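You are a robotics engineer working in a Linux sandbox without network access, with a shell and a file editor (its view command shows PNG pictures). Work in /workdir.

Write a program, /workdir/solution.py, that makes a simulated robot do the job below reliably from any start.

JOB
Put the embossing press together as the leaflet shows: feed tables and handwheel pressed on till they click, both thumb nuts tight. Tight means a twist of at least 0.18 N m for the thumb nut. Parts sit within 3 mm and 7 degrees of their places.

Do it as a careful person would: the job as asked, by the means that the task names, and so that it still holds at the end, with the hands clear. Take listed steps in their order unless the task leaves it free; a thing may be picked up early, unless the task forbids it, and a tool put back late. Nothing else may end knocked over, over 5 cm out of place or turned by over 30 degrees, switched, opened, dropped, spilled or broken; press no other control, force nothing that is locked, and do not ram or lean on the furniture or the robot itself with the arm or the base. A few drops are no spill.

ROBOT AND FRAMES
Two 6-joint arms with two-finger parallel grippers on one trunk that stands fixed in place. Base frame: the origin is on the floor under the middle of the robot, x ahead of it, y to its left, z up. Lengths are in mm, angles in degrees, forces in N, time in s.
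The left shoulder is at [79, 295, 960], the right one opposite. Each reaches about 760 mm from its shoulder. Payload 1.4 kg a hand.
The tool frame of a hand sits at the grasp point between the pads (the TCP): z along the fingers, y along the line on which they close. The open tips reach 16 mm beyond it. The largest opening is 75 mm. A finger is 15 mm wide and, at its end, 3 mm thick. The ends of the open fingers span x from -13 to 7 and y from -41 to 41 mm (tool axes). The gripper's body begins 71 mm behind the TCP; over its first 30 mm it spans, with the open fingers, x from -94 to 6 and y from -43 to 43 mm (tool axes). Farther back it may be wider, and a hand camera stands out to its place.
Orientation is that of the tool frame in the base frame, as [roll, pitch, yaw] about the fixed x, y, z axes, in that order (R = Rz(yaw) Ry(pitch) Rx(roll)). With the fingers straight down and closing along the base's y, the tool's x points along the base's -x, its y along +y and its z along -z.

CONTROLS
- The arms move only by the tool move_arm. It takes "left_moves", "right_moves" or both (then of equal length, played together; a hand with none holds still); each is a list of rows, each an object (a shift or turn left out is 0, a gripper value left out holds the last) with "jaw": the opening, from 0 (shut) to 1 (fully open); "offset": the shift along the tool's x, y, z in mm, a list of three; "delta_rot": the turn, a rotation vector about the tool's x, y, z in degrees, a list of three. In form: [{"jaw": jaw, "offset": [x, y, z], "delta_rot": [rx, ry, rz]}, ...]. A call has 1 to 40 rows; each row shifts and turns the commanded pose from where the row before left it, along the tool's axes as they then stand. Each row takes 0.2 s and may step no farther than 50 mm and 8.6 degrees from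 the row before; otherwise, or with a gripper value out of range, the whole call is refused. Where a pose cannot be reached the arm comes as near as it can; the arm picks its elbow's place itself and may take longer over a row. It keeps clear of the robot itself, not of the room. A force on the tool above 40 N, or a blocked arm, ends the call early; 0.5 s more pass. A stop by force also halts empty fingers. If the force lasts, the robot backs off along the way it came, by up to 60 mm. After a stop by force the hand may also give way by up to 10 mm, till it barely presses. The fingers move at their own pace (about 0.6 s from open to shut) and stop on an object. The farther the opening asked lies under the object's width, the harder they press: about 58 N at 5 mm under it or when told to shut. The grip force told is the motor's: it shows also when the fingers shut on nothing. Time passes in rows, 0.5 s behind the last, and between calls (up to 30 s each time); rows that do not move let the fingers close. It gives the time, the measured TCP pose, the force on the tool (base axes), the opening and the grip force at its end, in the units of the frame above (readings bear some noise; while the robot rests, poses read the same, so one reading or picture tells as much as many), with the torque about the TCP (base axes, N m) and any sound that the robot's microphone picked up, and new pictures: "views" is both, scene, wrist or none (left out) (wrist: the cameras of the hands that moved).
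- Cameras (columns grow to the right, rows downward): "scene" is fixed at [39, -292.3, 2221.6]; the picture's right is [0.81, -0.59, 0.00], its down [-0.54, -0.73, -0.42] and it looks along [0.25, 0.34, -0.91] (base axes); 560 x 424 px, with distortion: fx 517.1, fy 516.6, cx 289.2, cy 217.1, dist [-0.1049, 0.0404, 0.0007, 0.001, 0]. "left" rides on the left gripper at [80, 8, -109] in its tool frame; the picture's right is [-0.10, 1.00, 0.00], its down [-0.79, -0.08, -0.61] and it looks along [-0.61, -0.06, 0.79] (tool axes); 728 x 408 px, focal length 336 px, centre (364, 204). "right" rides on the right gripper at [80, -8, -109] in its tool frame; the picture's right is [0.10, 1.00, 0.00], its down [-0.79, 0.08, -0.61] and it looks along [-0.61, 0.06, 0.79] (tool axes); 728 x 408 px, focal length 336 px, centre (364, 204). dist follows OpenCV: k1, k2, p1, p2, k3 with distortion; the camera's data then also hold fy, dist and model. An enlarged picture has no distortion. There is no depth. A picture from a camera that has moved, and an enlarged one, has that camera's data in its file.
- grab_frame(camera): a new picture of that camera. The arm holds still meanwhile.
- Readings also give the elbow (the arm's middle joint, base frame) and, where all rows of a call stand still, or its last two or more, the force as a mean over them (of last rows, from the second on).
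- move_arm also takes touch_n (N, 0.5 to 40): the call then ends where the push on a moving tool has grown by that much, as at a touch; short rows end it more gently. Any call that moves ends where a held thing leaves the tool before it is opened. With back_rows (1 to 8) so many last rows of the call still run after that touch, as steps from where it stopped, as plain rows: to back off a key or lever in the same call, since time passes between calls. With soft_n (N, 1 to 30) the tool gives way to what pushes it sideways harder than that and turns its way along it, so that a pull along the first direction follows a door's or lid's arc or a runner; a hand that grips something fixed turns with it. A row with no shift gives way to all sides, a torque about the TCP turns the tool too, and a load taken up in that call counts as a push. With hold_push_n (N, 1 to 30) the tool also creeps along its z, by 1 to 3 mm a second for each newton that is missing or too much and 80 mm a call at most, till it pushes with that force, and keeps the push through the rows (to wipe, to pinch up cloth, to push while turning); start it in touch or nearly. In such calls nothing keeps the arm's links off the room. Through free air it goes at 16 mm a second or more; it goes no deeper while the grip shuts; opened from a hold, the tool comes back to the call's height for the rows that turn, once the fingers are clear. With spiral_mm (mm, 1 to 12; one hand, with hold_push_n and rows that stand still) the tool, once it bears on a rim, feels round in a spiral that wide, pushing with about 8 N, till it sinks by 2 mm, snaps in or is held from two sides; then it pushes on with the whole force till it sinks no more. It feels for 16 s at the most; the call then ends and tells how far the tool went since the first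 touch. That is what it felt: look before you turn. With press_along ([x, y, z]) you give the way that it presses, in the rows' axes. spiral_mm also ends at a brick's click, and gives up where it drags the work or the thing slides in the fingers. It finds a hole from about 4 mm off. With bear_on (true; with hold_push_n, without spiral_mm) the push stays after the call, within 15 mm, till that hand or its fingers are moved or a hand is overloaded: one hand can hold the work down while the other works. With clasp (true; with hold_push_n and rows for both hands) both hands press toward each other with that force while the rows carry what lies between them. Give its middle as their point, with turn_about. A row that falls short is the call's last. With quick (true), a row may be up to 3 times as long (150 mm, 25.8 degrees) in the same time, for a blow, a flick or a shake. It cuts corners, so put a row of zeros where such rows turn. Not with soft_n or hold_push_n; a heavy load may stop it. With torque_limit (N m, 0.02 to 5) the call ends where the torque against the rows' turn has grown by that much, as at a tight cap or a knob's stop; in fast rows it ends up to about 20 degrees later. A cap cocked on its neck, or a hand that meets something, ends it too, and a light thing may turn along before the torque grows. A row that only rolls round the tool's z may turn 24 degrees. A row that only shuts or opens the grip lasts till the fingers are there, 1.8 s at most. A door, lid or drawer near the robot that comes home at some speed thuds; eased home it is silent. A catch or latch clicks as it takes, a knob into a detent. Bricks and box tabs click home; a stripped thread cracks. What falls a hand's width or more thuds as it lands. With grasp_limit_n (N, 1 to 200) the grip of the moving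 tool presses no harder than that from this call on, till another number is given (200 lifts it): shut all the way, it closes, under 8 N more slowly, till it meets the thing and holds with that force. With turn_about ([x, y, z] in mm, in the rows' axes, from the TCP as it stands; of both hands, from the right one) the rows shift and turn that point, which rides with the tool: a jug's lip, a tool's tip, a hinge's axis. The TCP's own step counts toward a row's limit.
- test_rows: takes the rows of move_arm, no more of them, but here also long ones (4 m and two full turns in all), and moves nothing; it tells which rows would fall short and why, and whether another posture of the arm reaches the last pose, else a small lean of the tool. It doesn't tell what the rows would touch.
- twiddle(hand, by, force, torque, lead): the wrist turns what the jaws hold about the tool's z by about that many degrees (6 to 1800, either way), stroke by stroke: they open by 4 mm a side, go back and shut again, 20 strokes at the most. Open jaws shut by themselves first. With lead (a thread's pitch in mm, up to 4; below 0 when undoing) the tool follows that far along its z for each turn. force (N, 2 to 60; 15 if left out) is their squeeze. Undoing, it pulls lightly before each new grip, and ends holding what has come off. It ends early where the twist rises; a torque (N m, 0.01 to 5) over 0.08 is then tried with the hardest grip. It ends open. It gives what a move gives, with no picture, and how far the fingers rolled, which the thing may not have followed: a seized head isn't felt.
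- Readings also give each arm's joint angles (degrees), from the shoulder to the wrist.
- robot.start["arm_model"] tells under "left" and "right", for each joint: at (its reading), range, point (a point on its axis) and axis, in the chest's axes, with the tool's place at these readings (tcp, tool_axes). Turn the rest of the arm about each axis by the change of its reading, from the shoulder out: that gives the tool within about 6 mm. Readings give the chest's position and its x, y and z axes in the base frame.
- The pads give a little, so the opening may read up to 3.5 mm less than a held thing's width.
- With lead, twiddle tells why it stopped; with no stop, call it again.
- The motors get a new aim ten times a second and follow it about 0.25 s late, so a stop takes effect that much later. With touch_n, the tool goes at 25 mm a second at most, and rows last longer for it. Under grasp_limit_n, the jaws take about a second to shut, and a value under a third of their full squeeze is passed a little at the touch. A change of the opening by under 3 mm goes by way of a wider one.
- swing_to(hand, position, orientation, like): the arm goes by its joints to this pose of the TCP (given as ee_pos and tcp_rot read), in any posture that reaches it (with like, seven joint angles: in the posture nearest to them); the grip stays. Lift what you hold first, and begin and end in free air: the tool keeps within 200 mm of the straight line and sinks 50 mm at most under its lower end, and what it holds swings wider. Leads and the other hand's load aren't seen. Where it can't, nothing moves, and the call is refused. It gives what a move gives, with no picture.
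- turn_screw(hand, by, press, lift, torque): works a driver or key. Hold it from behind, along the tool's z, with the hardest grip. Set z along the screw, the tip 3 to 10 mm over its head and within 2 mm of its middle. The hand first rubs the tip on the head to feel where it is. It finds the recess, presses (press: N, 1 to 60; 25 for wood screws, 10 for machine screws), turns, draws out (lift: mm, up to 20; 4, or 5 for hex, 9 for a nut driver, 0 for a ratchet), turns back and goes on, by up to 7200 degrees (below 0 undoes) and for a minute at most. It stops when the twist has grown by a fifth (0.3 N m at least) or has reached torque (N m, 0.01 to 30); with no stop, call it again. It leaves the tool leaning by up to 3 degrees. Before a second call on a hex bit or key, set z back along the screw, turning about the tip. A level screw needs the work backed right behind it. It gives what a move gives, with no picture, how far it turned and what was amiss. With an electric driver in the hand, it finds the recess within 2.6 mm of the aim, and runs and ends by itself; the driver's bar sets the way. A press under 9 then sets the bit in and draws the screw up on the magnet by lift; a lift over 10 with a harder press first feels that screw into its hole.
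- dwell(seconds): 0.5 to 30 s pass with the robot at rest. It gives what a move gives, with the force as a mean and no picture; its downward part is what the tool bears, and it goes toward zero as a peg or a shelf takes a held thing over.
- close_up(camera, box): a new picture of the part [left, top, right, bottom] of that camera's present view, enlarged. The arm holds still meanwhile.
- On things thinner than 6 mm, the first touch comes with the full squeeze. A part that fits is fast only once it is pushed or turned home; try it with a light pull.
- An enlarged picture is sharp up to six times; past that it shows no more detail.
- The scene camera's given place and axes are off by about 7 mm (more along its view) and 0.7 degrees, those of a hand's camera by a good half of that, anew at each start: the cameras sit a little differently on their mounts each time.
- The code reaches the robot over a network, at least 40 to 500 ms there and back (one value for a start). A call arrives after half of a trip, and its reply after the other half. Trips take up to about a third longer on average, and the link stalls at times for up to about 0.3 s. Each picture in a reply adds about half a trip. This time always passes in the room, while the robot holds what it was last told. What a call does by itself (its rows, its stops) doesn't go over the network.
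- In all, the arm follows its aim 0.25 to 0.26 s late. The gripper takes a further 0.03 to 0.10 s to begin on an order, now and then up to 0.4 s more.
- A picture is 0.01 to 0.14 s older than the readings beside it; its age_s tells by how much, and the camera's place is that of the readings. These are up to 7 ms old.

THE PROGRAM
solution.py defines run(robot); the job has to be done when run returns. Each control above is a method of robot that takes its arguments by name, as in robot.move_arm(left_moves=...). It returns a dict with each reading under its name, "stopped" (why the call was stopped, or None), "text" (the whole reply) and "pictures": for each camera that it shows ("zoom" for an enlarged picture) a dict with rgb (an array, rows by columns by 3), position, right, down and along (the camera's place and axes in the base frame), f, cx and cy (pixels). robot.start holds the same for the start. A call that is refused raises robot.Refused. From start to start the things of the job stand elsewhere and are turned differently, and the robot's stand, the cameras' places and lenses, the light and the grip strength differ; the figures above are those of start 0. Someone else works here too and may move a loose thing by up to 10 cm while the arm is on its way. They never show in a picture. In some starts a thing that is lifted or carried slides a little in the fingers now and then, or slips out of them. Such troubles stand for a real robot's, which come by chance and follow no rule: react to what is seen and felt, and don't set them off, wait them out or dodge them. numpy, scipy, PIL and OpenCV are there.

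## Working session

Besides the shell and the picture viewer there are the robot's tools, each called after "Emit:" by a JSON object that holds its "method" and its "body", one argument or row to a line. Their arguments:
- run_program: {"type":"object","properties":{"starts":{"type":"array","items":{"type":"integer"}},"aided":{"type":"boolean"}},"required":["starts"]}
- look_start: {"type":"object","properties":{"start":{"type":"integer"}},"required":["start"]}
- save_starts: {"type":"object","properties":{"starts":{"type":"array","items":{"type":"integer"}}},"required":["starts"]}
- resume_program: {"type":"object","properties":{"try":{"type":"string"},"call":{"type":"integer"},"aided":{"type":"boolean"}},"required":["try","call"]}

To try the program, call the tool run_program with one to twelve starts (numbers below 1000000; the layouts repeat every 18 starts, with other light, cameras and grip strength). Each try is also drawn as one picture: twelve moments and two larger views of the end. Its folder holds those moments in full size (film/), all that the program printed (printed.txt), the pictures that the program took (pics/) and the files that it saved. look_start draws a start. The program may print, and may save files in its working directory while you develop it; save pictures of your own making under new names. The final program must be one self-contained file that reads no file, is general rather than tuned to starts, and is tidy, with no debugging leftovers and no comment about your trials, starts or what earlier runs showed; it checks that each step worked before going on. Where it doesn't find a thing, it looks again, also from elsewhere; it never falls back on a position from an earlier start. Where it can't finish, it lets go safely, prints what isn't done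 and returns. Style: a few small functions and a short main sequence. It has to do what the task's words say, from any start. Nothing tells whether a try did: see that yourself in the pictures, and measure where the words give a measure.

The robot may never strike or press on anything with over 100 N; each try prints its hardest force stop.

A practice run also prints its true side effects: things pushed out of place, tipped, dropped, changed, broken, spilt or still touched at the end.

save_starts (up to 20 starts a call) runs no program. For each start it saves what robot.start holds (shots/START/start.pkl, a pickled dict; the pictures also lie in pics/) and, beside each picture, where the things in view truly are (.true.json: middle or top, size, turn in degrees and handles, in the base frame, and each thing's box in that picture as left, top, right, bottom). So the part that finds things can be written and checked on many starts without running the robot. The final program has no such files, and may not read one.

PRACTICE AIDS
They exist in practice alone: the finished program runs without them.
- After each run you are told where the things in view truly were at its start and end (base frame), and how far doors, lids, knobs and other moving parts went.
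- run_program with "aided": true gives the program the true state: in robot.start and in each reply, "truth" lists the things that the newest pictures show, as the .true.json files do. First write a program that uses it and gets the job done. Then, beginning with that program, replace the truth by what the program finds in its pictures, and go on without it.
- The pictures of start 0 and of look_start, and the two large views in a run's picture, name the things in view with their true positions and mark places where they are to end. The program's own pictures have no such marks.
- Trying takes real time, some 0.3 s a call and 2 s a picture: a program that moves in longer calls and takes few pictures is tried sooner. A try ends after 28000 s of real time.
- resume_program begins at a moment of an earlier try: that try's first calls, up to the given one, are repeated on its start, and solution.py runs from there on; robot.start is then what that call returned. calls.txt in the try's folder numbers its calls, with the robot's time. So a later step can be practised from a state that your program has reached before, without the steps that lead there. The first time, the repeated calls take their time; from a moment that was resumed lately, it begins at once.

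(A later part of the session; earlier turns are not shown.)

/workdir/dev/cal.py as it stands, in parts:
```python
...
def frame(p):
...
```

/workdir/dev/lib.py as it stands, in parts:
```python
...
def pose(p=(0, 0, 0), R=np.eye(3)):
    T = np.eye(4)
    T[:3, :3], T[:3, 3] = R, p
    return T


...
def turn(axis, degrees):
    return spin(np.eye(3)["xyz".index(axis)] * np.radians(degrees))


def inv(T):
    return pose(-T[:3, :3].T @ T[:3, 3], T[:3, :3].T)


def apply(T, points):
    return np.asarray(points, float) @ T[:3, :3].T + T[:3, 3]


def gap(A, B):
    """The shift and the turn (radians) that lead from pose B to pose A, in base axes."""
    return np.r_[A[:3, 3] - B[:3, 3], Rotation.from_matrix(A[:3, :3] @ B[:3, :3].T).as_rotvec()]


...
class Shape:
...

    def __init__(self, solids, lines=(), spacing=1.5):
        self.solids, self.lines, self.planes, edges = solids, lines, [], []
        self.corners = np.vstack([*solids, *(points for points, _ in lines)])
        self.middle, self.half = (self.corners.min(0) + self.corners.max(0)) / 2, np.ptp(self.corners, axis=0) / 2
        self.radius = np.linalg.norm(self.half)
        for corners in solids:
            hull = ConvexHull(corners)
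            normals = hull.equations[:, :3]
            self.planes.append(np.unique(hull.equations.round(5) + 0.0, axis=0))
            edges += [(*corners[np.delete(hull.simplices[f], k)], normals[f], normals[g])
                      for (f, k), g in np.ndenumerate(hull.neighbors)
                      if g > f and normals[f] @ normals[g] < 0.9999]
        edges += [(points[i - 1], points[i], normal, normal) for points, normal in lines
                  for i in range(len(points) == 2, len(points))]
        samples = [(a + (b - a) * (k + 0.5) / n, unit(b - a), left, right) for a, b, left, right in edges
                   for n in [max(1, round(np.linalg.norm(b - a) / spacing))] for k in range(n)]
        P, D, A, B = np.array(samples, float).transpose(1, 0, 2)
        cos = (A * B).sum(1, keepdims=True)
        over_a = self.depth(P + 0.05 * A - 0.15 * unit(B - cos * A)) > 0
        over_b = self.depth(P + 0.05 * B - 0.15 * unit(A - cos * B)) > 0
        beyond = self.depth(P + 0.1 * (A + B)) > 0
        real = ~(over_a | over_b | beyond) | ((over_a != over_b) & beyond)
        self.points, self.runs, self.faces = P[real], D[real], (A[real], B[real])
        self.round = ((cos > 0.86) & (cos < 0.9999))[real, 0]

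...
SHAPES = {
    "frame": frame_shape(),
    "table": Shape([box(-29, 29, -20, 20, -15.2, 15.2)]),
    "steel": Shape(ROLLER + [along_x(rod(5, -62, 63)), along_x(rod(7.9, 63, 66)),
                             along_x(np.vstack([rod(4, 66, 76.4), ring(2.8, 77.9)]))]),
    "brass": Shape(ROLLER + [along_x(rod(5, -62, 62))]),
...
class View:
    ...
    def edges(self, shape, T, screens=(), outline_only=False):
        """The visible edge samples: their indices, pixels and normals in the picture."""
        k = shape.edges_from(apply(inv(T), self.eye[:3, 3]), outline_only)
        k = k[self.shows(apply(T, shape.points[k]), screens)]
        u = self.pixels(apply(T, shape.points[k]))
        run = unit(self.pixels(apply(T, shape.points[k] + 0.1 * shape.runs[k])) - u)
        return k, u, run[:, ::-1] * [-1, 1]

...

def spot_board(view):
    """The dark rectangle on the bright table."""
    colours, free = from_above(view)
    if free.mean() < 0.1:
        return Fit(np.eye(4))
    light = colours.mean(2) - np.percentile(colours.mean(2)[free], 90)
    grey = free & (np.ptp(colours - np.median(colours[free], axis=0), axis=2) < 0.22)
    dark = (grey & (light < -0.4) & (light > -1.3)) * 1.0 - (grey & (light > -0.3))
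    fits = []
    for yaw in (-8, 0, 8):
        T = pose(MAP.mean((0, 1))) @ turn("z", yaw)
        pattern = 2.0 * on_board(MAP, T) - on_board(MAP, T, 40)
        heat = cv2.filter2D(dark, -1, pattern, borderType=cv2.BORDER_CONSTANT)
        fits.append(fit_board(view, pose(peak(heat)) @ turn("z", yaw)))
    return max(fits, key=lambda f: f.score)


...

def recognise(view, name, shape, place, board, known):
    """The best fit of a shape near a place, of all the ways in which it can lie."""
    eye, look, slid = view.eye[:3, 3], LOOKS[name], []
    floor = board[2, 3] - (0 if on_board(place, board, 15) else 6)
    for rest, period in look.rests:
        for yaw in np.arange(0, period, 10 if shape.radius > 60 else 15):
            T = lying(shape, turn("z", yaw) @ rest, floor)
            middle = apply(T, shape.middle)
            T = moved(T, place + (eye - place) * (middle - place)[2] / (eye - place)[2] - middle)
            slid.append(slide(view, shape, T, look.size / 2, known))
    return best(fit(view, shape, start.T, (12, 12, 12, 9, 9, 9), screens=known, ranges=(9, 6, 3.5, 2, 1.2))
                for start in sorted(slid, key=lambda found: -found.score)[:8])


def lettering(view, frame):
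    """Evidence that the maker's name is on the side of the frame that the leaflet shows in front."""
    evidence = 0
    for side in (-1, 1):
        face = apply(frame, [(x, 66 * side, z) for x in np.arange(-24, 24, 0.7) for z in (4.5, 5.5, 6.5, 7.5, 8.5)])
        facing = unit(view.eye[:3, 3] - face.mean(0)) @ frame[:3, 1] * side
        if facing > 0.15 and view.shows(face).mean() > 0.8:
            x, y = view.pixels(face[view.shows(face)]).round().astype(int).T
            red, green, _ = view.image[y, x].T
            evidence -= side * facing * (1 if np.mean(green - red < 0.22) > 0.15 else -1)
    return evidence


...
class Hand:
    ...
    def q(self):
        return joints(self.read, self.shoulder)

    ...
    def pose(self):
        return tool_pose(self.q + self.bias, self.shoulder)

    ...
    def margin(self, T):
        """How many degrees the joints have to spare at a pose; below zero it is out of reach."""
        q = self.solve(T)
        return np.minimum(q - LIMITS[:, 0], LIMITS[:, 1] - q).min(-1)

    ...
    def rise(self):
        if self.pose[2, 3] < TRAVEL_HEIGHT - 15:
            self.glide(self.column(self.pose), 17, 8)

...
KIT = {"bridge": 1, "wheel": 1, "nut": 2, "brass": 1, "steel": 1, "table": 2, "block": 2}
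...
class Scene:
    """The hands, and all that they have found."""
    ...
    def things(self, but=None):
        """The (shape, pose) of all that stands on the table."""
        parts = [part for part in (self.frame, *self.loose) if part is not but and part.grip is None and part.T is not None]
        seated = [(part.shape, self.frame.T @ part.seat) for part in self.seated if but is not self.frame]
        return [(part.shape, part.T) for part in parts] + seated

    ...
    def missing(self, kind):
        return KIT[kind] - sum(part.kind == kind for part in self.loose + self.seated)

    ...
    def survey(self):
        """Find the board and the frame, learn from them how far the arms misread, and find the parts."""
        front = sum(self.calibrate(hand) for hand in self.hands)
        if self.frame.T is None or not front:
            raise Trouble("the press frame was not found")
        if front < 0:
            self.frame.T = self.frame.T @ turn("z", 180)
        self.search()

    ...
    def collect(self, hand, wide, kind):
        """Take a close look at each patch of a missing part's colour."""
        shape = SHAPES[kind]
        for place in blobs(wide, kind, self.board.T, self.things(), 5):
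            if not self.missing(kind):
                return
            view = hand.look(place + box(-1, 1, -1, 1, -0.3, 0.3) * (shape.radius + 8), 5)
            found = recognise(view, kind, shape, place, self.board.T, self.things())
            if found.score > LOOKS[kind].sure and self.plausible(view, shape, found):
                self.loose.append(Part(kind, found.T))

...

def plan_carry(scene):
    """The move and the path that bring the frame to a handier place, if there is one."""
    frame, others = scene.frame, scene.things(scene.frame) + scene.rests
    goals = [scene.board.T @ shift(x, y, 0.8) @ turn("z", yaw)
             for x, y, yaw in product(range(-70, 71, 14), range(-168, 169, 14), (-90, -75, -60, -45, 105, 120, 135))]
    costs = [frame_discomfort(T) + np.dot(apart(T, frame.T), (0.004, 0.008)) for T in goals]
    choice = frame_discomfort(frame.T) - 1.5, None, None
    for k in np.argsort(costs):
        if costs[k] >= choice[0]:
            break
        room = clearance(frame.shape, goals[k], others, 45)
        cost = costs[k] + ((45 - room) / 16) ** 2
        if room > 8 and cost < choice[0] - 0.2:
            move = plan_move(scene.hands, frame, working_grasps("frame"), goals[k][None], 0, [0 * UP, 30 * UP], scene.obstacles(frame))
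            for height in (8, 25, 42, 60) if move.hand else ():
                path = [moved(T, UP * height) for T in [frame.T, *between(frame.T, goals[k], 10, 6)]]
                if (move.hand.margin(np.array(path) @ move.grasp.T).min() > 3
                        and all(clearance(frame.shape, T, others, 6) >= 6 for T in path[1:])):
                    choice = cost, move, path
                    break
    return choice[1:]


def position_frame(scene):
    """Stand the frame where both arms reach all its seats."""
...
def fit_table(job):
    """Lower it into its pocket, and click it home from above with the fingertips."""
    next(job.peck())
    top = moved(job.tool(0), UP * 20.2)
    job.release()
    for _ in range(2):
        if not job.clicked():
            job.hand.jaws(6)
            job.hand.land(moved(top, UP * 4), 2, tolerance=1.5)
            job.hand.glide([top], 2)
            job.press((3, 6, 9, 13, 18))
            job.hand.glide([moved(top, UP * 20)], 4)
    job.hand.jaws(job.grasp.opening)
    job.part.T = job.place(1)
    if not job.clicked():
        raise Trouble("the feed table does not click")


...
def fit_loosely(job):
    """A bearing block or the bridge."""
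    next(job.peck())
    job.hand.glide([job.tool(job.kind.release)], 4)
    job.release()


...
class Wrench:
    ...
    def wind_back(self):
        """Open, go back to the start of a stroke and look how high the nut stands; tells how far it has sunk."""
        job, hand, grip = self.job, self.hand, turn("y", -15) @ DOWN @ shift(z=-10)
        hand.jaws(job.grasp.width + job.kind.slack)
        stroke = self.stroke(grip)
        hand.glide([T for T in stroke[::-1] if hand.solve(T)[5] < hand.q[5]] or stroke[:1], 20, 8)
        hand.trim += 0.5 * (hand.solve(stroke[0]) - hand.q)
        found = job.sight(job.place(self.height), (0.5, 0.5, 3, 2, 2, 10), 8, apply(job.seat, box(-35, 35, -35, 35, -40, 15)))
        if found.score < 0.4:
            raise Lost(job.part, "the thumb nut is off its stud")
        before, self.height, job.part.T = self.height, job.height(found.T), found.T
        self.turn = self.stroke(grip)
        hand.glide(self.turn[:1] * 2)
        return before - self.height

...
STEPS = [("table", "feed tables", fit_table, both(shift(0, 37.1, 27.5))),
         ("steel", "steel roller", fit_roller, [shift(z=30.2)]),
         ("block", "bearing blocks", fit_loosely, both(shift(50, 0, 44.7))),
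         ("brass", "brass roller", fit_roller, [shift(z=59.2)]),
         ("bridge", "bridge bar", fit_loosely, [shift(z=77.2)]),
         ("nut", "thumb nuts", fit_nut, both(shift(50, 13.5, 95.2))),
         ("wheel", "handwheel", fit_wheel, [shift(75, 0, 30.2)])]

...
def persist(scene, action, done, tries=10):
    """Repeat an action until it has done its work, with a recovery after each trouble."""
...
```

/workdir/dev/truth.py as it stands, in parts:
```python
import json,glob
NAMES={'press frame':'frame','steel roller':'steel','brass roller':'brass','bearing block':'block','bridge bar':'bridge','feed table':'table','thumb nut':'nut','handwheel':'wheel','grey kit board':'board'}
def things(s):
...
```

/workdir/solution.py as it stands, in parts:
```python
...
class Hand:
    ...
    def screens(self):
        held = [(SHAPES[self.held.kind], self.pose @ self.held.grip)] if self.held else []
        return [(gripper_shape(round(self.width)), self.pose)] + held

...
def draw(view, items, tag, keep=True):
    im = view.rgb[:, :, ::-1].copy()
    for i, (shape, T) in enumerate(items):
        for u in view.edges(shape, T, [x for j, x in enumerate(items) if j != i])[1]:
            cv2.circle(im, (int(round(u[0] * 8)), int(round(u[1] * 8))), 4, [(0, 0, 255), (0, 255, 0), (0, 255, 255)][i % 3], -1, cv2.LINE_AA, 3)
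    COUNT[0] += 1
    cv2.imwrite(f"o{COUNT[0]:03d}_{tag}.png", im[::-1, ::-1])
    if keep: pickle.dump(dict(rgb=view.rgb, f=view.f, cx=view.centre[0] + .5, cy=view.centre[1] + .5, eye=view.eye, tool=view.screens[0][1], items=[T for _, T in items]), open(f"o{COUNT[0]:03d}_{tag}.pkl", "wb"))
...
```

```bash
cd /workdir && df -h . | tail -1 && du -sh runs && cat > dev/dbg.py <<'E'


import pickle, time, os, traceback
np.set_printoptions(precision=1, suppress=True, linewidth=190)
LOG = open("log.txt", "w")
START = int(os.getcwd().split("start")[-1]) if "start" in os.getcwd() else 0
NOW, TRUTH, COUNT, CALLS, SC = [0.0], {}, [0], [0], []
NAMES = {'press frame': 'frame', 'steel roller': 'steel', 'brass roller': 'brass', 'bearing block': 'block', 'bridge bar': 'bridge', 'feed table': 'table', 'thumb nut': 'nut', 'handwheel': 'wheel', 'grey kit board': 'board'}
def log(*a): print(f"{NOW[0]:6.0f} #{CALLS[0]}", *[round(float(x), 2) if isinstance(x, (float, np.floating)) else x for x in a], file=LOG, flush=True)
def six(g): return np.r_[g[:3], np.degrees(g[3:])]
def ypr(T): return np.r_[T[:3, 3], np.degrees(np.arctan2(T[1, 0], T[0, 0])), np.degrees(np.arccos(np.clip(T[2, 2], -1, 1)))]
def true(kind, T):
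    c = apply(T, SHAPES[kind].corners); c = (c.min(0) + c.max(0)) / 2
    L = TRUTH.get(kind)
    if not L: return ""
    t = min(L, key=lambda t: np.linalg.norm(c - t["centre"]))
    return f"true{t['centre']} y{t['yaw']} t{t['tilt']} err{c - t['centre']}"
def rel(kind, T, F):
    """measured minus true, of a part relative to the frame, in the frame's axes"""
    if not TRUTH.get(kind) or not TRUTH.get("frame"): return ""
    mid = lambda k, T: (apply(T, SHAPES[k].corners).min(0) + apply(T, SHAPES[k].corners).max(0)) / 2
    c, f = mid(kind, T), mid("frame", F); tf = TRUTH["frame"][0]
    t = min(TRUTH[kind], key=lambda t: np.linalg.norm(c - f - np.array(t["centre"]) + tf["centre"]))
    yaw = np.degrees(np.arctan2(F[1, 0], F[0, 0])); yaw += (tf["yaw"] - yaw + 90) % 180 - 90
    return f"relerr{(c - f) @ F[:3, :3] - (np.array(t['centre']) - tf['centre']) @ turn('z', yaw)[:3, :3]}"
def draw(view, items, tag, **extra):
    im = view.rgb[:, :, ::-1].copy()
    for i, (shape, T) in enumerate(items):
        for u in view.edges(shape, T, [x for j, x in enumerate(items) if j != i])[1]:
            cv2.circle(im, (int(round(u[0] * 8)), int(round(u[1] * 8))), 4, [(0, 0, 255), (0, 255, 0), (0, 255, 255)][i % 3], -1, cv2.LINE_AA, 3)
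    COUNT[0] += 1
    name = f"o{COUNT[0]:03d}_{tag}"
    cv2.imwrite(name + ".jpg", im[::-1, ::-1], [1, 90])
    sc = SC[0]
    pickle.dump(dict(png=cv2.imencode(".png", view.rgb)[1], f=view.f, cx=view.centre[0] + .5, cy=view.centre[1] + .5, eye=view.eye, tool=view.screens[0][1], width=view.width,
                     items=[T for _, T in items], board=sc.board.T, frame=sc.frame.T, loose=[(p.kind, p.T, p.grip) for p in sc.loose], seated=[(p.kind, p.seat) for p in sc.seated],
                     truth=dict(TRUTH), **extra), open(name + ".pkl", "wb"))
    return name
class Proxy:
    def __init__(self, robot): self.r, self.start, self.Refused = robot, robot.start, robot.Refused; self.take(robot.start)
    def take(self, reply):
        NOW[0] = reply.get("t", NOW[0]); new = {}
        for t in reply.get("truth") or []:
            if t["name"] in NAMES: new.setdefault(NAMES[t["name"]], []).append(t)
        TRUTH.update(new)
        for line in reply["text"].splitlines():
            if line.startswith("heard") or "out of reach" in line: log("   !!", line[:150])
        if reply.get("stopped"): log("   !! stopped", reply["stopped"])
        return reply
    def __getattr__(self, name):
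        def call(**k):
            CALLS[0] += 1
            try: return self.take(getattr(self.r, name)(**k))
            except self.Refused as e: log("   !! refused", name, e); raise
        return call
def wrap(owner, name):
    def deco(f):
        old = owner[name] if isinstance(owner, dict) else getattr(owner, name)
        new = lambda *a, **k: f(old, *a, **k)
        owner.__setitem__(name, new) if isinstance(owner, dict) else setattr(owner, name, new)
    return deco
G = globals(); LAST = [None]
def kind_of(shape): return next((k for k, s in SHAPES.items() if s is shape), "frame")
@wrap(Scene, "__init__")
def _(old, self, robot): SC.append(self); old(self, Proxy(robot))
@wrap(Hand, "look")
def _(old, self, points=None, *a):
    v = LAST[0] = old(self, points, *a); v.width = self.width
    if points is None: log("look", self.side, draw(v, SC[0].things(), "wide"), self.q)
    return v
@wrap(G, "spot_board")
def _(old, view):
    f = old(view); log("board", f.score, f.count, ypr(f.T), true("board", f.T)); return f
@wrap(G, "recognise")
def _(old, view, name, shape, place, board, known):
    t = time.process_time(); f = old(view, name, shape, place, board, known)
    log("recognise", name, place, "->", f.score, f.count, ypr(f.T), true(name, f.T), draw(view, [(shape, f.T)], "r_" + name, place=place, score=f.score), f"{time.process_time() - t:.1f}s"); return f
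@wrap(Scene, "plausible")
def _(old, *a):
    r = old(*a); log("   plausible", r); return r
@wrap(G, "locate")
def _(old, view, shape, T, reach, screens=(), *a):
    t = time.process_time(); f = old(view, shape, T, reach, screens, *a); k = kind_of(shape)
    log("locate", k, reach, f.score, f.count, "moved", six(gap(f.T, T)), true(k, f.T), draw(view, [(shape, f.T), *(screens if k == "frame" else [])], "l_" + k, start=T, reach=reach), f"{time.process_time() - t:.1f}s"); return f
@wrap(G, "lettering")
def _(old, *a):
    r = old(*a); log("   lettering", r); return r
@wrap(Scene, "learn")
def _(old, self, hand, *a):
    old(self, hand, *a); log("   learn", hand.side, hand.bias, "board", ypr(self.board.T), "frame", self.frame.T is not None and ypr(self.frame.T))
@wrap(Scene, "search")
def _(old, self, *a):
    old(self, *a)
    for p in self.loose: log("   have", p.kind, ypr(p.T))
    log("   frame", ypr(self.frame.T), "rests", [T[:2, 3] for _, T in self.rests], "missing", [k for k in KIT if self.missing(k)])
def show(m): return f"{m.part.kind} {m.hand.side} cost {m.cost:.1f} w{m.grasp.width} tilt{m.grasp.tilt} skew{m.grasp.skew} from {ypr(m.start)} to {ypr(m.goal)} {'SEAT' if m.seat is not None else 'STAGE'}"
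@wrap(G, "pick")
def _(old, scene, move):
    log("PICK", show(move)); r = old(scene, move); h = move.hand
    log("   held width", h.width, "grip", six(gap(h.held.grip, inv(move.grasp.T))), "q", h.q); return r
@wrap(G, "plan_carry")
def _(old, scene):
    t = time.process_time(); r = old(scene); log("plan_carry", ypr(scene.frame.T), r[0] and show(r[0]), f"{time.process_time() - t:.1f}s"); return r
@wrap(G, "recover")
def _(old, scene, trouble):
    log("TROUBLE", trouble, "|", " < ".join(f.name for f in traceback.extract_tb(trouble.__traceback__)[::-1] if f.name not in ("<lambda>", "_"))); old(scene, trouble)
@wrap(Fitting, "gauge")
def _(old, self, *a):
    g = self.part.grip
    try: old(self, *a)
    finally:
        T = self.hand.pose @ self.part.grip; F = self.scene.frame.T
        log("  gauge", self.part.kind, "grip moved", six(gap(self.part.grip, g)), "in seat axes", six(gap(inv(F) @ T, self.seat)), rel(self.part.kind, T, F), "w", self.hand.width)
@wrap(Fitting, "height")
def _(old, self, *a):
    r = old(self, *a); log("    height", r); return r
@wrap(Fitting, "sight")
def _(old, self, *a):
    f = old(self, *a); F = self.scene.frame.T
    log("  sight", self.part.kind, f.score, f.count, "in seat axes", six(gap(inv(F) @ f.T, self.seat)), rel(self.part.kind, f.T, F), draw(LAST[0], [(self.part.shape, f.T)], "s_" + self.part.kind)); return f
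@wrap(Scene, "seat")
def _(old, self, part, seat): old(self, part, seat); log("SEATED", part.kind)
@wrap(Hand, "land")
def _(old, self, T, *a, **k):
    try: old(self, T, *a, **k)
    finally: log("    land", self.side, six(gap(T, self.pose)))
@wrap(Hand, "follow")
def _(old, self, aims=(), opening=None, rest=0, **k):
    r = old(self, aims, opening, rest, **k)
    if VERBOSE[0]: log("      f", len(aims), opening, "tq", np.round(self.torque, 2).tolist(), "z", self.pose[2, 3], "roll", self.q[5], "lag", six(gap(self.aim, self.read)), "w", self.width)
    return r
VERBOSE = [False]
E
cat > dev/x.sh <<'E'
#!/bin/bash
# solution.py = whole program + logging + experiment files
cd /workdir; cat src/[0-9]*.py > dev/lib.py; cat dev/lib.py dev/dbg.py "$@" > solution.py; python3 -m py_compile solution.py
E
cat > dev/e3.py <<'E'

def run(robot):
    scene = Scene(robot)
    try:
        scene.survey()
        persist(scene, lambda: position_frame(scene), lambda: plan_carry(scene)[0] is None, 2)
    except Trouble as t: log("END", t); print("END", t)
    except Exception: log(traceback.format_exc()); print("crash")
    for hand in scene.hands: hand.rise()
E
dev/x.sh dev/e3.py
```

```text
/dev/vda        252G  2.6G   79G   4% /
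1.1G	runs
```

Emit:
{"method": "run_program", "body": {
  "starts": [0,1,2,3,4,5,6,7,8,9],
  "aided": true
}}

```text
start 0: the program ran to its end; ended at 77 s after 65 calls; force stops 0; side effects: none; picture: runs/015_start0/film.png
truly, at the start (base frame, mm): press frame middle [480.0, 100.0, 814.0], turned -90.0 degrees; steel roller middle [451.0, 282.0, 780.0], turned 180.0 degrees; brass roller middle [516.0, 290.0, 780.0], turned 180.0 degrees; bearing block middle [398.0, -209.0, 769.0], turned 89.0 degrees; bearing block middle [546.0, 13.0, 775.0], turned 162.0 degrees; bridge bar middle [520.0, -95.0, 778.0], turned -90.0 degrees; feed table middle [315.0, 322.0, 779.0], turned 96.0 degrees; thumb nut middle [402.0, -53.0, 774.0], turned -73.0 degrees; feed table middle [375.0, 133.0, 781.0], turned -96.0 degrees; thumb nut middle [517.0, -195.0, 770.0], turned -1.0 degrees; handwheel middle [441.0, -145.0, 790.0], turned 180.0 degrees; grey kit board middle [445.0, 100.0, 765.0], turned -90.0 degrees; cutting plate middle [645.0, 281.0, 761.0], turned -85.0 degrees; card blank middle [630.0, -370.0, 760.0], turned -83.0 degrees; card blank middle [620.0, -280.0, 760.0], turned -93.0 degrees; rest block middle [520.0, -95.0, 773.0], turned -90.0 degrees
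truly, at the end (base frame, mm): press frame middle [480.0, 100.0, 814.0], turned -90.0 degrees; steel roller middle [451.0, 282.0, 780.0], turned 180.0 degrees; brass roller middle [516.0, 290.0, 780.0], turned 180.0 degrees; bearing block middle [398.0, -209.0, 769.0], turned 89.0 degrees; bearing block middle [546.0, 13.0, 775.0], turned 162.0 degrees; bridge bar middle [520.0, -95.0, 778.0], turned -90.0 degrees; feed table middle [315.0, 322.0, 779.0], turned 96.0 degrees; thumb nut middle [402.0, -53.0, 774.0], turned -73.0 degrees; feed table middle [375.0, 133.0, 781.0], turned -96.0 degrees; thumb nut middle [517.0, -195.0, 770.0], turned -1.0 degrees; handwheel middle [441.0, -145.0, 790.0], turned 180.0 degrees; rest block middle [520.0, -95.0, 773.0], turned -90.0 degrees; tree die middle [617.0, -103.0, 764.0], turned -84.0 degrees; press leaflet middle [480.0, 640.0, 893.0], turned -68.0 degrees; tag die middle [612.0, -49.0, 764.0], turned -98.0 degrees; card blank middle [625.0, -195.0, 760.0], turned -86.0 degrees

start 1: the program ran to its end; ended at 162 s after 87 calls; force stops 0; side effects: none; picture: runs/015_start1/film.png
truly, at the start (base frame, mm): press frame middle [501.0, 65.0, 813.0], turned 87.0 degrees; steel roller middle [401.0, 232.0, 780.0], turned 180.0 degrees; brass roller middle [466.0, 240.0, 780.0], turned 180.0 degrees; bearing block middle [306.0, 199.0, 775.0], turned 133.0 degrees; bearing block middle [398.0, -296.0, 769.0], turned -171.0 degrees; bridge bar middle [470.0, -145.0, 778.0], turned -90.0 degrees; feed table middle [290.0, 262.0, 781.0], turned 4.0 degrees; thumb nut middle [255.0, -175.0, 768.0], turned -112.0 degrees; feed table middle [313.0, 132.0, 781.0], turned 111.0 degrees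; thumb nut middle [325.0, 67.0, 774.0], turned -22.0 degrees; handwheel middle [391.0, -195.0, 790.0], turned 180.0 degrees; grey kit board middle [395.0, 50.0, 765.0], turned -90.0 degrees; rest block middle [470.0, -145.0, 773.0], turned -90.0 degrees; tree die middle [567.0, -153.0, 764.0], turned -84.0 degrees; tag die middle [562.0, -99.0, 764.0], turned -98.0 degrees; die tray middle [590.0, -125.0, 765.0], turned -87.0 degrees
truly, at the end (base frame, mm): press frame middle [441.0, 44.0, 814.0], turned -43.0 degrees; steel roller middle [400.0, 232.0, 780.0], turned 180.0 degrees; brass roller middle [465.0, 240.0, 780.0], turned 180.0 degrees; bearing block middle [306.0, 199.0, 775.0], turned 133.0 degrees; bearing block middle [398.0, -296.0, 769.0], turned -171.0 degrees; bridge bar middle [470.0, -145.0, 778.0], turned -90.0 degrees; feed table middle [290.0, 262.0, 781.0], turned 4.0 degrees; thumb nut middle [255.0, -175.0, 768.0], turned -112.0 degrees; feed table middle [313.0, 132.0, 781.0], turned 111.0 degrees; thumb nut middle [325.0, 67.0, 774.0], turned -22.0 degrees; handwheel middle [390.0, -195.0, 790.0], turned 180.0 degrees; grey kit board middle [395.0, 50.0, 765.0], turned -90.0 degrees; rest block middle [470.0, -145.0, 773.0], turned -90.0 degrees; tag die middle [562.0, -99.0, 764.0], turned -98.0 degrees; frosted plastic shim middle [615.0, 15.0, 760.0], turned -97.0 degrees; tree die middle [567.0, -153.0, 764.0], turned -84.0 degrees

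start 2: the program ran to its end; ended at 153 s after 84 calls; force stops 0; side effects: none; picture: runs/015_start2/film.png
truly, at the start (base frame, mm): press frame middle [590.0, -46.0, 814.0], turned -112.0 degrees; steel roller middle [551.0, 132.0, 780.0], turned 180.0 degrees; brass roller middle [616.0, 140.0, 780.0], turned 180.0 degrees; bearing block middle [456.0, -292.0, 775.0], turned -98.0 degrees; bearing block middle [465.0, -356.0, 771.0], turned -97.0 degrees; bridge bar middle [589.0, -368.0, 770.0], turned 157.0 degrees; feed table middle [469.0, 210.0, 781.0], turned -162.0 degrees; thumb nut middle [598.0, -177.0, 774.0], turned 55.0 degrees; feed table middle [419.0, -148.0, 779.0], turned 101.0 degrees; thumb nut middle [415.0, 53.0, 768.0], turned -160.0 degrees; handwheel middle [541.0, -295.0, 790.0], turned 180.0 degrees; press leaflet middle [580.0, 490.0, 893.0], turned -68.0 degrees
truly, at the end (base frame, mm): press frame middle [477.0, -17.0, 814.0], turned -44.0 degrees; steel roller middle [549.0, 132.0, 780.0], turned 0.0 degrees; brass roller middle [614.0, 140.0, 780.0], turned 0.0 degrees; bearing block middle [456.0, -292.0, 775.0], turned -98.0 degrees; bearing block middle [465.0, -356.0, 771.0], turned -97.0 degrees; bridge bar middle [589.0, -368.0, 770.0], turned 157.0 degrees; feed table middle [469.0, 210.0, 781.0], turned -162.0 degrees; thumb nut middle [598.0, -177.0, 774.0], turned 55.0 degrees; feed table middle [419.0, -148.0, 779.0], turned 101.0 degrees; thumb nut middle [415.0, 53.0, 768.0], turned -160.0 degrees; handwheel middle [539.0, -295.0, 790.0], turned 0.0 degrees; grey kit board middle [545.0, -50.0, 765.0], turned -90.0 degrees; rest block middle [620.0, -245.0, 773.0], turned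 -90.0 degrees; press leaflet middle [580.0, 490.0, 893.0], turned -68.0 degrees; tag die middle [712.0, -199.0, 764.0], turned -98.0 degrees; frosted plastic shim middle [765.0, -85.0, 760.0], turned -97.0 degrees
Trouble: the right arm stopped: stopped in row 14 (right hand): the arm was blocked; the commanded pose is now the measured one

start 3: the program ran to its end; ended at 237 s after 157 calls; force stops 0; side effects: none; picture: runs/015_start3/film.png
truly, at the start (base frame, mm): press frame middle [573.0, -43.0, 813.0], turned 3.0 degrees; steel roller middle [501.0, 132.0, 780.0], turned 180.0 degrees; brass roller middle [566.0, 140.0, 780.0], turned 180.0 degrees; bearing block middle [405.0, -380.0, 769.0], turned 170.0 degrees; bearing block middle [552.0, -349.0, 770.0], turned -113.0 degrees; bridge bar middle [570.0, -245.0, 778.0], turned -90.0 degrees; feed table middle [408.0, 102.0, 781.0], turned 43.0 degrees; thumb nut middle [369.0, -318.0, 768.0], turned -130.0 degrees; feed table middle [395.0, -69.0, 781.0], turned 174.0 degrees; thumb nut middle [601.0, -150.0, 774.0], turned 162.0 degrees; handwheel middle [491.0, -295.0, 790.0], turned 180.0 degrees; press leaflet middle [530.0, 490.0, 893.0], turned -68.0 degrees
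truly, at the end (base frame, mm): press frame middle [492.0, -5.0, 814.0], turned -48.0 degrees; steel roller middle [495.0, 136.0, 782.0], turned -38.0 degrees; brass roller middle [563.0, 140.0, 780.0], turned 0.0 degrees; bearing block middle [405.0, -380.0, 769.0], turned 170.0 degrees; bearing block middle [552.0, -349.0, 770.0], turned -113.0 degrees; bridge bar middle [568.0, -245.0, 778.0], turned -90.0 degrees; feed table middle [407.0, 103.0, 781.0], turned 43.0 degrees; thumb nut middle [368.0, -318.0, 768.0], turned -129.0 degrees; feed table middle [393.0, -68.0, 781.0], turned 174.0 degrees; thumb nut middle [599.0, -150.0, 774.0], turned 162.0 degrees; handwheel middle [486.0, -295.0, 790.0], turned 0.0 degrees; grey kit board middle [493.0, -50.0, 765.0], turned -90.0 degrees; press leaflet middle [530.0, 490.0, 893.0], turned -68.0 degrees; rest block middle [568.0, -245.0, 773.0], turned -90.0 degrees; cutting plate middle [695.0, 131.0, 761.0], turned -85.0 degrees; frosted plastic shim middle [715.0, -85.0, 760.0], turned -97.0 degrees

start 4: the program ran to its end; ended at 124 s after 73 calls; force stops 0; side effects: none; picture: runs/015_start4/film.png
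truly, at the start (base frame, mm): press frame middle [445.0, -24.0, 814.0], turned -177.0 degrees; steel roller middle [401.0, 132.0, 780.0], turned 180.0 degrees; brass roller middle [466.0, 140.0, 780.0], turned 180.0 degrees; bearing block middle [262.0, -205.0, 769.0], turned -72.0 degrees; bearing block middle [306.0, -392.0, 769.0], turned 157.0 degrees; bridge bar middle [470.0, -245.0, 778.0], turned -90.0 degrees; feed table middle [295.0, 158.0, 781.0], turned 92.0 degrees; thumb nut middle [401.0, -414.0, 768.0], turned -96.0 degrees; feed table middle [273.0, -75.0, 780.0], turned -51.0 degrees; thumb nut middle [266.0, -269.0, 768.0], turned -98.0 degrees; handwheel middle [391.0, -295.0, 790.0], turned 180.0 degrees; press leaflet middle [430.0, 490.0, 893.0], turned -68.0 degrees; rest block middle [470.0, -245.0, 773.0], turned -90.0 degrees; grey kit board middle [395.0, -50.0, 765.0], turned -90.0 degrees; tag die middle [562.0, -199.0, 764.0], turned -98.0 degrees; tree die middle [567.0, -253.0, 764.0], turned -84.0 degrees
truly, at the end (base frame, mm): press frame middle [414.0, -42.0, 814.0], turned -75.0 degrees; steel roller middle [401.0, 132.0, 780.0], turned 180.0 degrees; brass roller middle [466.0, 140.0, 780.0], turned 180.0 degrees; bearing block middle [262.0, -205.0, 769.0], turned -72.0 degrees; bearing block middle [306.0, -392.0, 769.0], turned 157.0 degrees; bridge bar middle [470.0, -245.0, 778.0], turned -90.0 degrees; feed table middle [295.0, 158.0, 781.0], turned 92.0 degrees; thumb nut middle [401.0, -414.0, 768.0], turned -96.0 degrees; feed table middle [273.0, -75.0, 780.0], turned -51.0 degrees; thumb nut middle [266.0, -269.0, 768.0], turned -98.0 degrees; handwheel middle [391.0, -295.0, 790.0], turned 180.0 degrees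; grey kit board middle [395.0, -50.0, 765.0], turned -90.0 degrees; rest block middle [470.0, -245.0, 773.0], turned -90.0 degrees; frosted plastic shim middle [615.0, -85.0, 760.0], turned -97.0 degrees; tag die middle [562.0, -199.0, 764.0], turned -98.0 degrees; cutting plate middle [595.0, 131.0, 761.0], turned -85.0 degrees

start 5: the program ran to its end; ended at 97 s after 66 calls; force stops 0; side effects: none; picture: runs/015_start5/film.png
truly, at the start (base frame, mm): press frame middle [407.0, 69.0, 814.0], turned 80.0 degrees; steel roller middle [401.0, 232.0, 780.0], turned 180.0 degrees; brass roller middle [466.0, 240.0, 780.0], turned 180.0 degrees; bearing block middle [269.0, -161.0, 769.0], turned -74.0 degrees; bearing block middle [412.0, -37.0, 775.0], turned -171.0 degrees; bridge bar middle [470.0, -145.0, 778.0], turned -90.0 degrees; feed table middle [298.0, 307.0, 781.0], turned -39.0 degrees; thumb nut middle [262.0, -37.0, 768.0], turned -3.0 degrees; feed table middle [275.0, 156.0, 780.0], turned -163.0 degrees; thumb nut middle [350.0, -86.0, 774.0], turned 19.0 degrees; handwheel middle [391.0, -195.0, 790.0], turned 180.0 degrees; grey kit board middle [395.0, 50.0, 765.0], turned -90.0 degrees; press leaflet middle [430.0, 590.0, 893.0], turned -68.0 degrees; cutting plate middle [595.0, 231.0, 761.0], turned -85.0 degrees; card blank middle [580.0, -420.0, 760.0], turned -83.0 degrees; card blank middle [570.0, -330.0, 760.0], turned -93.0 degrees
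truly, at the end (base frame, mm): press frame middle [388.0, 54.0, 814.0], turned 105.0 degrees; steel roller middle [401.0, 232.0, 780.0], turned 180.0 degrees; brass roller middle [466.0, 240.0, 780.0], turned 180.0 degrees; bearing block middle [269.0, -161.0, 769.0], turned -74.0 degrees; bearing block middle [412.0, -37.0, 775.0], turned -171.0 degrees; bridge bar middle [470.0, -145.0, 778.0], turned -90.0 degrees; feed table middle [298.0, 307.0, 781.0], turned -39.0 degrees; thumb nut middle [262.0, -37.0, 768.0], turned -3.0 degrees; feed table middle [274.0, 156.0, 780.0], turned -163.0 degrees; thumb nut middle [350.0, -86.0, 774.0], turned 19.0 degrees; handwheel middle [391.0, -195.0, 790.0], turned 180.0 degrees; grey kit board middle [395.0, 50.0, 765.0], turned -90.0 degrees; rest block middle [470.0, -145.0, 773.0], turned -90.0 degrees; tag die middle [562.0, -99.0, 764.0], turned -98.0 degrees; frosted plastic shim middle [615.0, 15.0, 760.0], turned -97.0 degrees; tree die middle [567.0, -153.0, 764.0], turned -84.0 degrees

start 6: the program ran to its end; ended at 126 s after 88 calls; force stops 0; side effects: none; picture: runs/015_start6/film.png
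truly, at the start (base frame, mm): press frame middle [465.0, 30.0, 814.0], turned 51.0 degrees; steel roller middle [401.0, 232.0, 780.0], turned 180.0 degrees; brass roller middle [466.0, 240.0, 780.0], turned -180.0 degrees; bearing block middle [325.0, 103.0, 775.0], turned 132.0 degrees; bearing block middle [255.0, -1.0, 769.0], turned -173.0 degrees; bridge bar middle [470.0, -145.0, 778.0], turned -90.0 degrees; feed table middle [295.0, 212.0, 781.0], turned -74.0 degrees; thumb nut middle [392.0, -304.0, 768.0], turned 84.0 degrees; feed table middle [275.0, -80.0, 780.0], turned -92.0 degrees; thumb nut middle [324.0, -190.0, 774.0], turned 113.0 degrees; handwheel middle [391.0, -195.0, 790.0], turned 180.0 degrees; grey kit board middle [395.0, 50.0, 765.0], turned -90.0 degrees; rest block middle [470.0, -145.0, 773.0], turned -90.0 degrees; tag die middle [562.0, -99.0, 764.0], turned -98.0 degrees; tree die middle [567.0, -153.0, 764.0], turned -84.0 degrees; die tray middle [590.0, -125.0, 765.0], turned -87.0 degrees
truly, at the end (base frame, mm): press frame middle [403.0, 26.0, 814.0], turned -44.0 degrees; steel roller middle [400.0, 232.0, 780.0], turned 180.0 degrees; brass roller middle [465.0, 240.0, 780.0], turned 180.0 degrees; bearing block middle [325.0, 103.0, 775.0], turned 132.0 degrees; bearing block middle [255.0, -1.0, 769.0], turned -173.0 degrees; bridge bar middle [470.0, -145.0, 778.0], turned -90.0 degrees; feed table middle [295.0, 212.0, 781.0], turned -74.0 degrees; thumb nut middle [392.0, -304.0, 768.0], turned 84.0 degrees; feed table middle [275.0, -80.0, 780.0], turned -92.0 degrees; thumb nut middle [324.0, -190.0, 774.0], turned 113.0 degrees; handwheel middle [390.0, -195.0, 790.0], turned 180.0 degrees; grey kit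 board middle [395.0, 50.0, 765.0], turned -90.0 degrees; rest block middle [470.0, -145.0, 773.0], turned -90.0 degrees; tag die middle [562.0, -99.0, 764.0], turned -98.0 degrees; frosted plastic shim middle [615.0, 15.0, 760.0], turned -97.0 degrees; tree die middle [567.0, -153.0, 764.0], turned -84.0 degrees

start 7: the program ran to its end; ended at 115 s after 72 calls; force stops 0; side effects: none; picture: runs/015_start7/film.png
truly, at the start (base frame, mm): press frame middle [562.0, 147.0, 812.0], turned -95.0 degrees; steel roller middle [451.0, 282.0, 780.0], turned 180.0 degrees; brass roller middle [516.0, 290.0, 780.0], turned -180.0 degrees; bearing block middle [392.0, 102.0, 775.0], turned 63.0 degrees; bearing block middle [541.0, -194.0, 770.0], turned 14.0 degrees; bridge bar middle [520.0, -95.0, 778.0], turned -90.0 degrees; feed table middle [324.0, 123.0, 780.0], turned 34.0 degrees; thumb nut middle [326.0, -163.0, 769.0], turned 162.0 degrees; feed table middle [345.0, 246.0, 781.0], turned -129.0 degrees; thumb nut middle [451.0, 176.0, 774.0], turned 86.0 degrees; handwheel middle [441.0, -145.0, 790.0], turned 180.0 degrees; grey kit board middle [445.0, 100.0, 765.0], turned -90.0 degrees; cutting plate middle [645.0, 281.0, 761.0], turned -85.0 degrees; card blank middle [630.0, -370.0, 760.0], turned -83.0 degrees; card blank middle [620.0, -280.0, 760.0], turned -93.0 degrees; rest block middle [520.0, -95.0, 773.0], turned -90.0 degrees
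truly, at the end (base frame, mm): press frame middle [378.0, -27.0, 814.0], turned -74.0 degrees; steel roller middle [451.0, 282.0, 780.0], turned 180.0 degrees; brass roller middle [516.0, 290.0, 780.0], turned 180.0 degrees; bearing block middle [342.0, 85.0, 775.0], turned 7.0 degrees; bearing block middle [541.0, -194.0, 770.0], turned 14.0 degrees; bridge bar middle [520.0, -95.0, 778.0], turned -90.0 degrees; feed table middle [324.0, 123.0, 780.0], turned 34.0 degrees; thumb nut middle [326.0, -163.0, 769.0], turned 162.0 degrees; feed table middle [345.0, 246.0, 781.0], turned -129.0 degrees; thumb nut middle [436.0, 174.0, 774.0], turned 71.0 degrees; handwheel middle [441.0, -145.0, 790.0], turned 180.0 degrees; grey kit board middle [445.0, 100.0, 765.0], turned -90.0 degrees; rest block middle [520.0, -95.0, 773.0], turned -90.0 degrees; tag die middle [612.0, -49.0, 764.0], turned -98.0 degrees; tree die middle [617.0, -103.0, 764.0], turned -84.0 degrees; die tray middle [640.0, -75.0, 765.0], turned -87.0 degrees

start 8: the program ran to its end; ended at 149 s after 83 calls; force stops 0; side effects: none; picture: runs/015_start8/film.png
truly, at the start (base frame, mm): press frame middle [449.0, 24.0, 814.0], turned -18.0 degrees; steel roller middle [401.0, 232.0, 780.0], turned 180.0 degrees; brass roller middle [466.0, 240.0, 780.0], turned 180.0 degrees; bearing block middle [259.0, -26.0, 769.0], turned 88.0 degrees; bearing block middle [272.0, -148.0, 770.0], turned 67.0 degrees; bridge bar middle [435.0, -291.0, 770.0], turned -161.0 degrees; feed table middle [294.0, 320.0, 781.0], turned 3.0 degrees; thumb nut middle [345.0, -104.0, 774.0], turned 109.0 degrees; feed table middle [274.0, 75.0, 780.0], turned 26.0 degrees; thumb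 nut middle [317.0, -234.0, 774.0], turned 58.0 degrees; handwheel middle [391.0, -195.0, 790.0], turned 180.0 degrees; rest block middle [470.0, -145.0, 773.0], turned -90.0 degrees; grey kit board middle [395.0, 50.0, 765.0], turned -90.0 degrees; tag die middle [562.0, -99.0, 764.0], turned -98.0 degrees; tree die middle [567.0, -153.0, 764.0], turned -84.0 degrees; cutting plate middle [595.0, 231.0, 761.0], turned -85.0 degrees
truly, at the end (base frame, mm): press frame middle [431.0, 14.0, 814.0], turned -45.0 degrees; steel roller middle [401.0, 232.0, 780.0], turned 180.0 degrees; brass roller middle [466.0, 240.0, 780.0], turned 180.0 degrees; bearing block middle [259.0, -26.0, 769.0], turned 88.0 degrees; bearing block middle [272.0, -148.0, 770.0], turned 67.0 degrees; bridge bar middle [435.0, -291.0, 770.0], turned -161.0 degrees; feed table middle [294.0, 320.0, 781.0], turned 3.0 degrees; thumb nut middle [345.0, -104.0, 774.0], turned 109.0 degrees; feed table middle [274.0, 75.0, 780.0], turned 26.0 degrees; thumb nut middle [317.0, -234.0, 774.0], turned 58.0 degrees; handwheel middle [391.0, -195.0, 790.0], turned 180.0 degrees; grey kit board middle [395.0, 50.0, 765.0], turned -90.0 degrees; rest block middle [470.0, -145.0, 773.0], turned -90.0 degrees; press leaflet middle [430.0, 590.0, 893.0], turned -68.0 degrees; tag die middle [562.0, -99.0, 764.0], turned -98.0 degrees; tree die middle [567.0, -153.0, 764.0], turned -84.0 degrees

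start 9: the program ran to its end; ended at 207 s after 135 calls; force stops 0; side effects: none; picture: runs/015_start9/film.png
truly, at the start (base frame, mm): press frame middle [530.0, -112.0, 813.0], turned -177.0 degrees; steel roller middle [451.0, 82.0, 780.0], turned 180.0 degrees; brass roller middle [516.0, 90.0, 780.0], turned 180.0 degrees; bearing block middle [320.0, -345.0, 769.0], turned 62.0 degrees; bearing block middle [383.0, -221.0, 775.0], turned 89.0 degrees; bridge bar middle [520.0, -295.0, 778.0], turned -90.0 degrees; feed table middle [377.0, 135.0, 781.0], turned -93.0 degrees; thumb nut middle [340.0, -238.0, 774.0], turned 74.0 degrees; feed table middle [417.0, -148.0, 781.0], turned -119.0 degrees; thumb nut middle [329.0, -87.0, 772.0], turned -119.0 degrees; handwheel middle [441.0, -345.0, 790.0], turned 180.0 degrees; press leaflet middle [480.0, 440.0, 893.0], turned -68.0 degrees; grey kit board middle [445.0, -100.0, 765.0], turned -90.0 degrees; rest block middle [520.0, -295.0, 773.0], turned -90.0 degrees; tag die middle [612.0, -249.0, 764.0], turned -98.0 degrees; tree die middle [617.0, -303.0, 764.0], turned -84.0 degrees
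truly, at the end (base frame, mm): press frame middle [500.0, -75.0, 814.0], turned -60.0 degrees; steel roller middle [450.0, 82.0, 780.0], turned 180.0 degrees; brass roller middle [515.0, 90.0, 780.0], turned 180.0 degrees; bearing block middle [320.0, -345.0, 769.0], turned 62.0 degrees; bearing block middle [383.0, -221.0, 775.0], turned 89.0 degrees; bridge bar middle [520.0, -295.0, 778.0], turned -90.0 degrees; feed table middle [377.0, 135.0, 781.0], turned -93.0 degrees; thumb nut middle [340.0, -238.0, 774.0], turned 74.0 degrees; feed table middle [417.0, -148.0, 781.0], turned -119.0 degrees; thumb nut middle [329.0, -87.0, 772.0], turned -119.0 degrees; handwheel middle [441.0, -345.0, 790.0], turned 180.0 degrees; grey kit board middle [445.0, -100.0, 765.0], turned -90.0 degrees; rest block middle [520.0, -295.0, 773.0], turned -90.0 degrees; press leaflet middle [480.0, 440.0, 893.0], turned -68.0 degrees; tag die middle [612.0, -249.0, 764.0], turned -98.0 degrees; frosted plastic shim middle [665.0, -135.0, 760.0], turned -97.0 degrees
```

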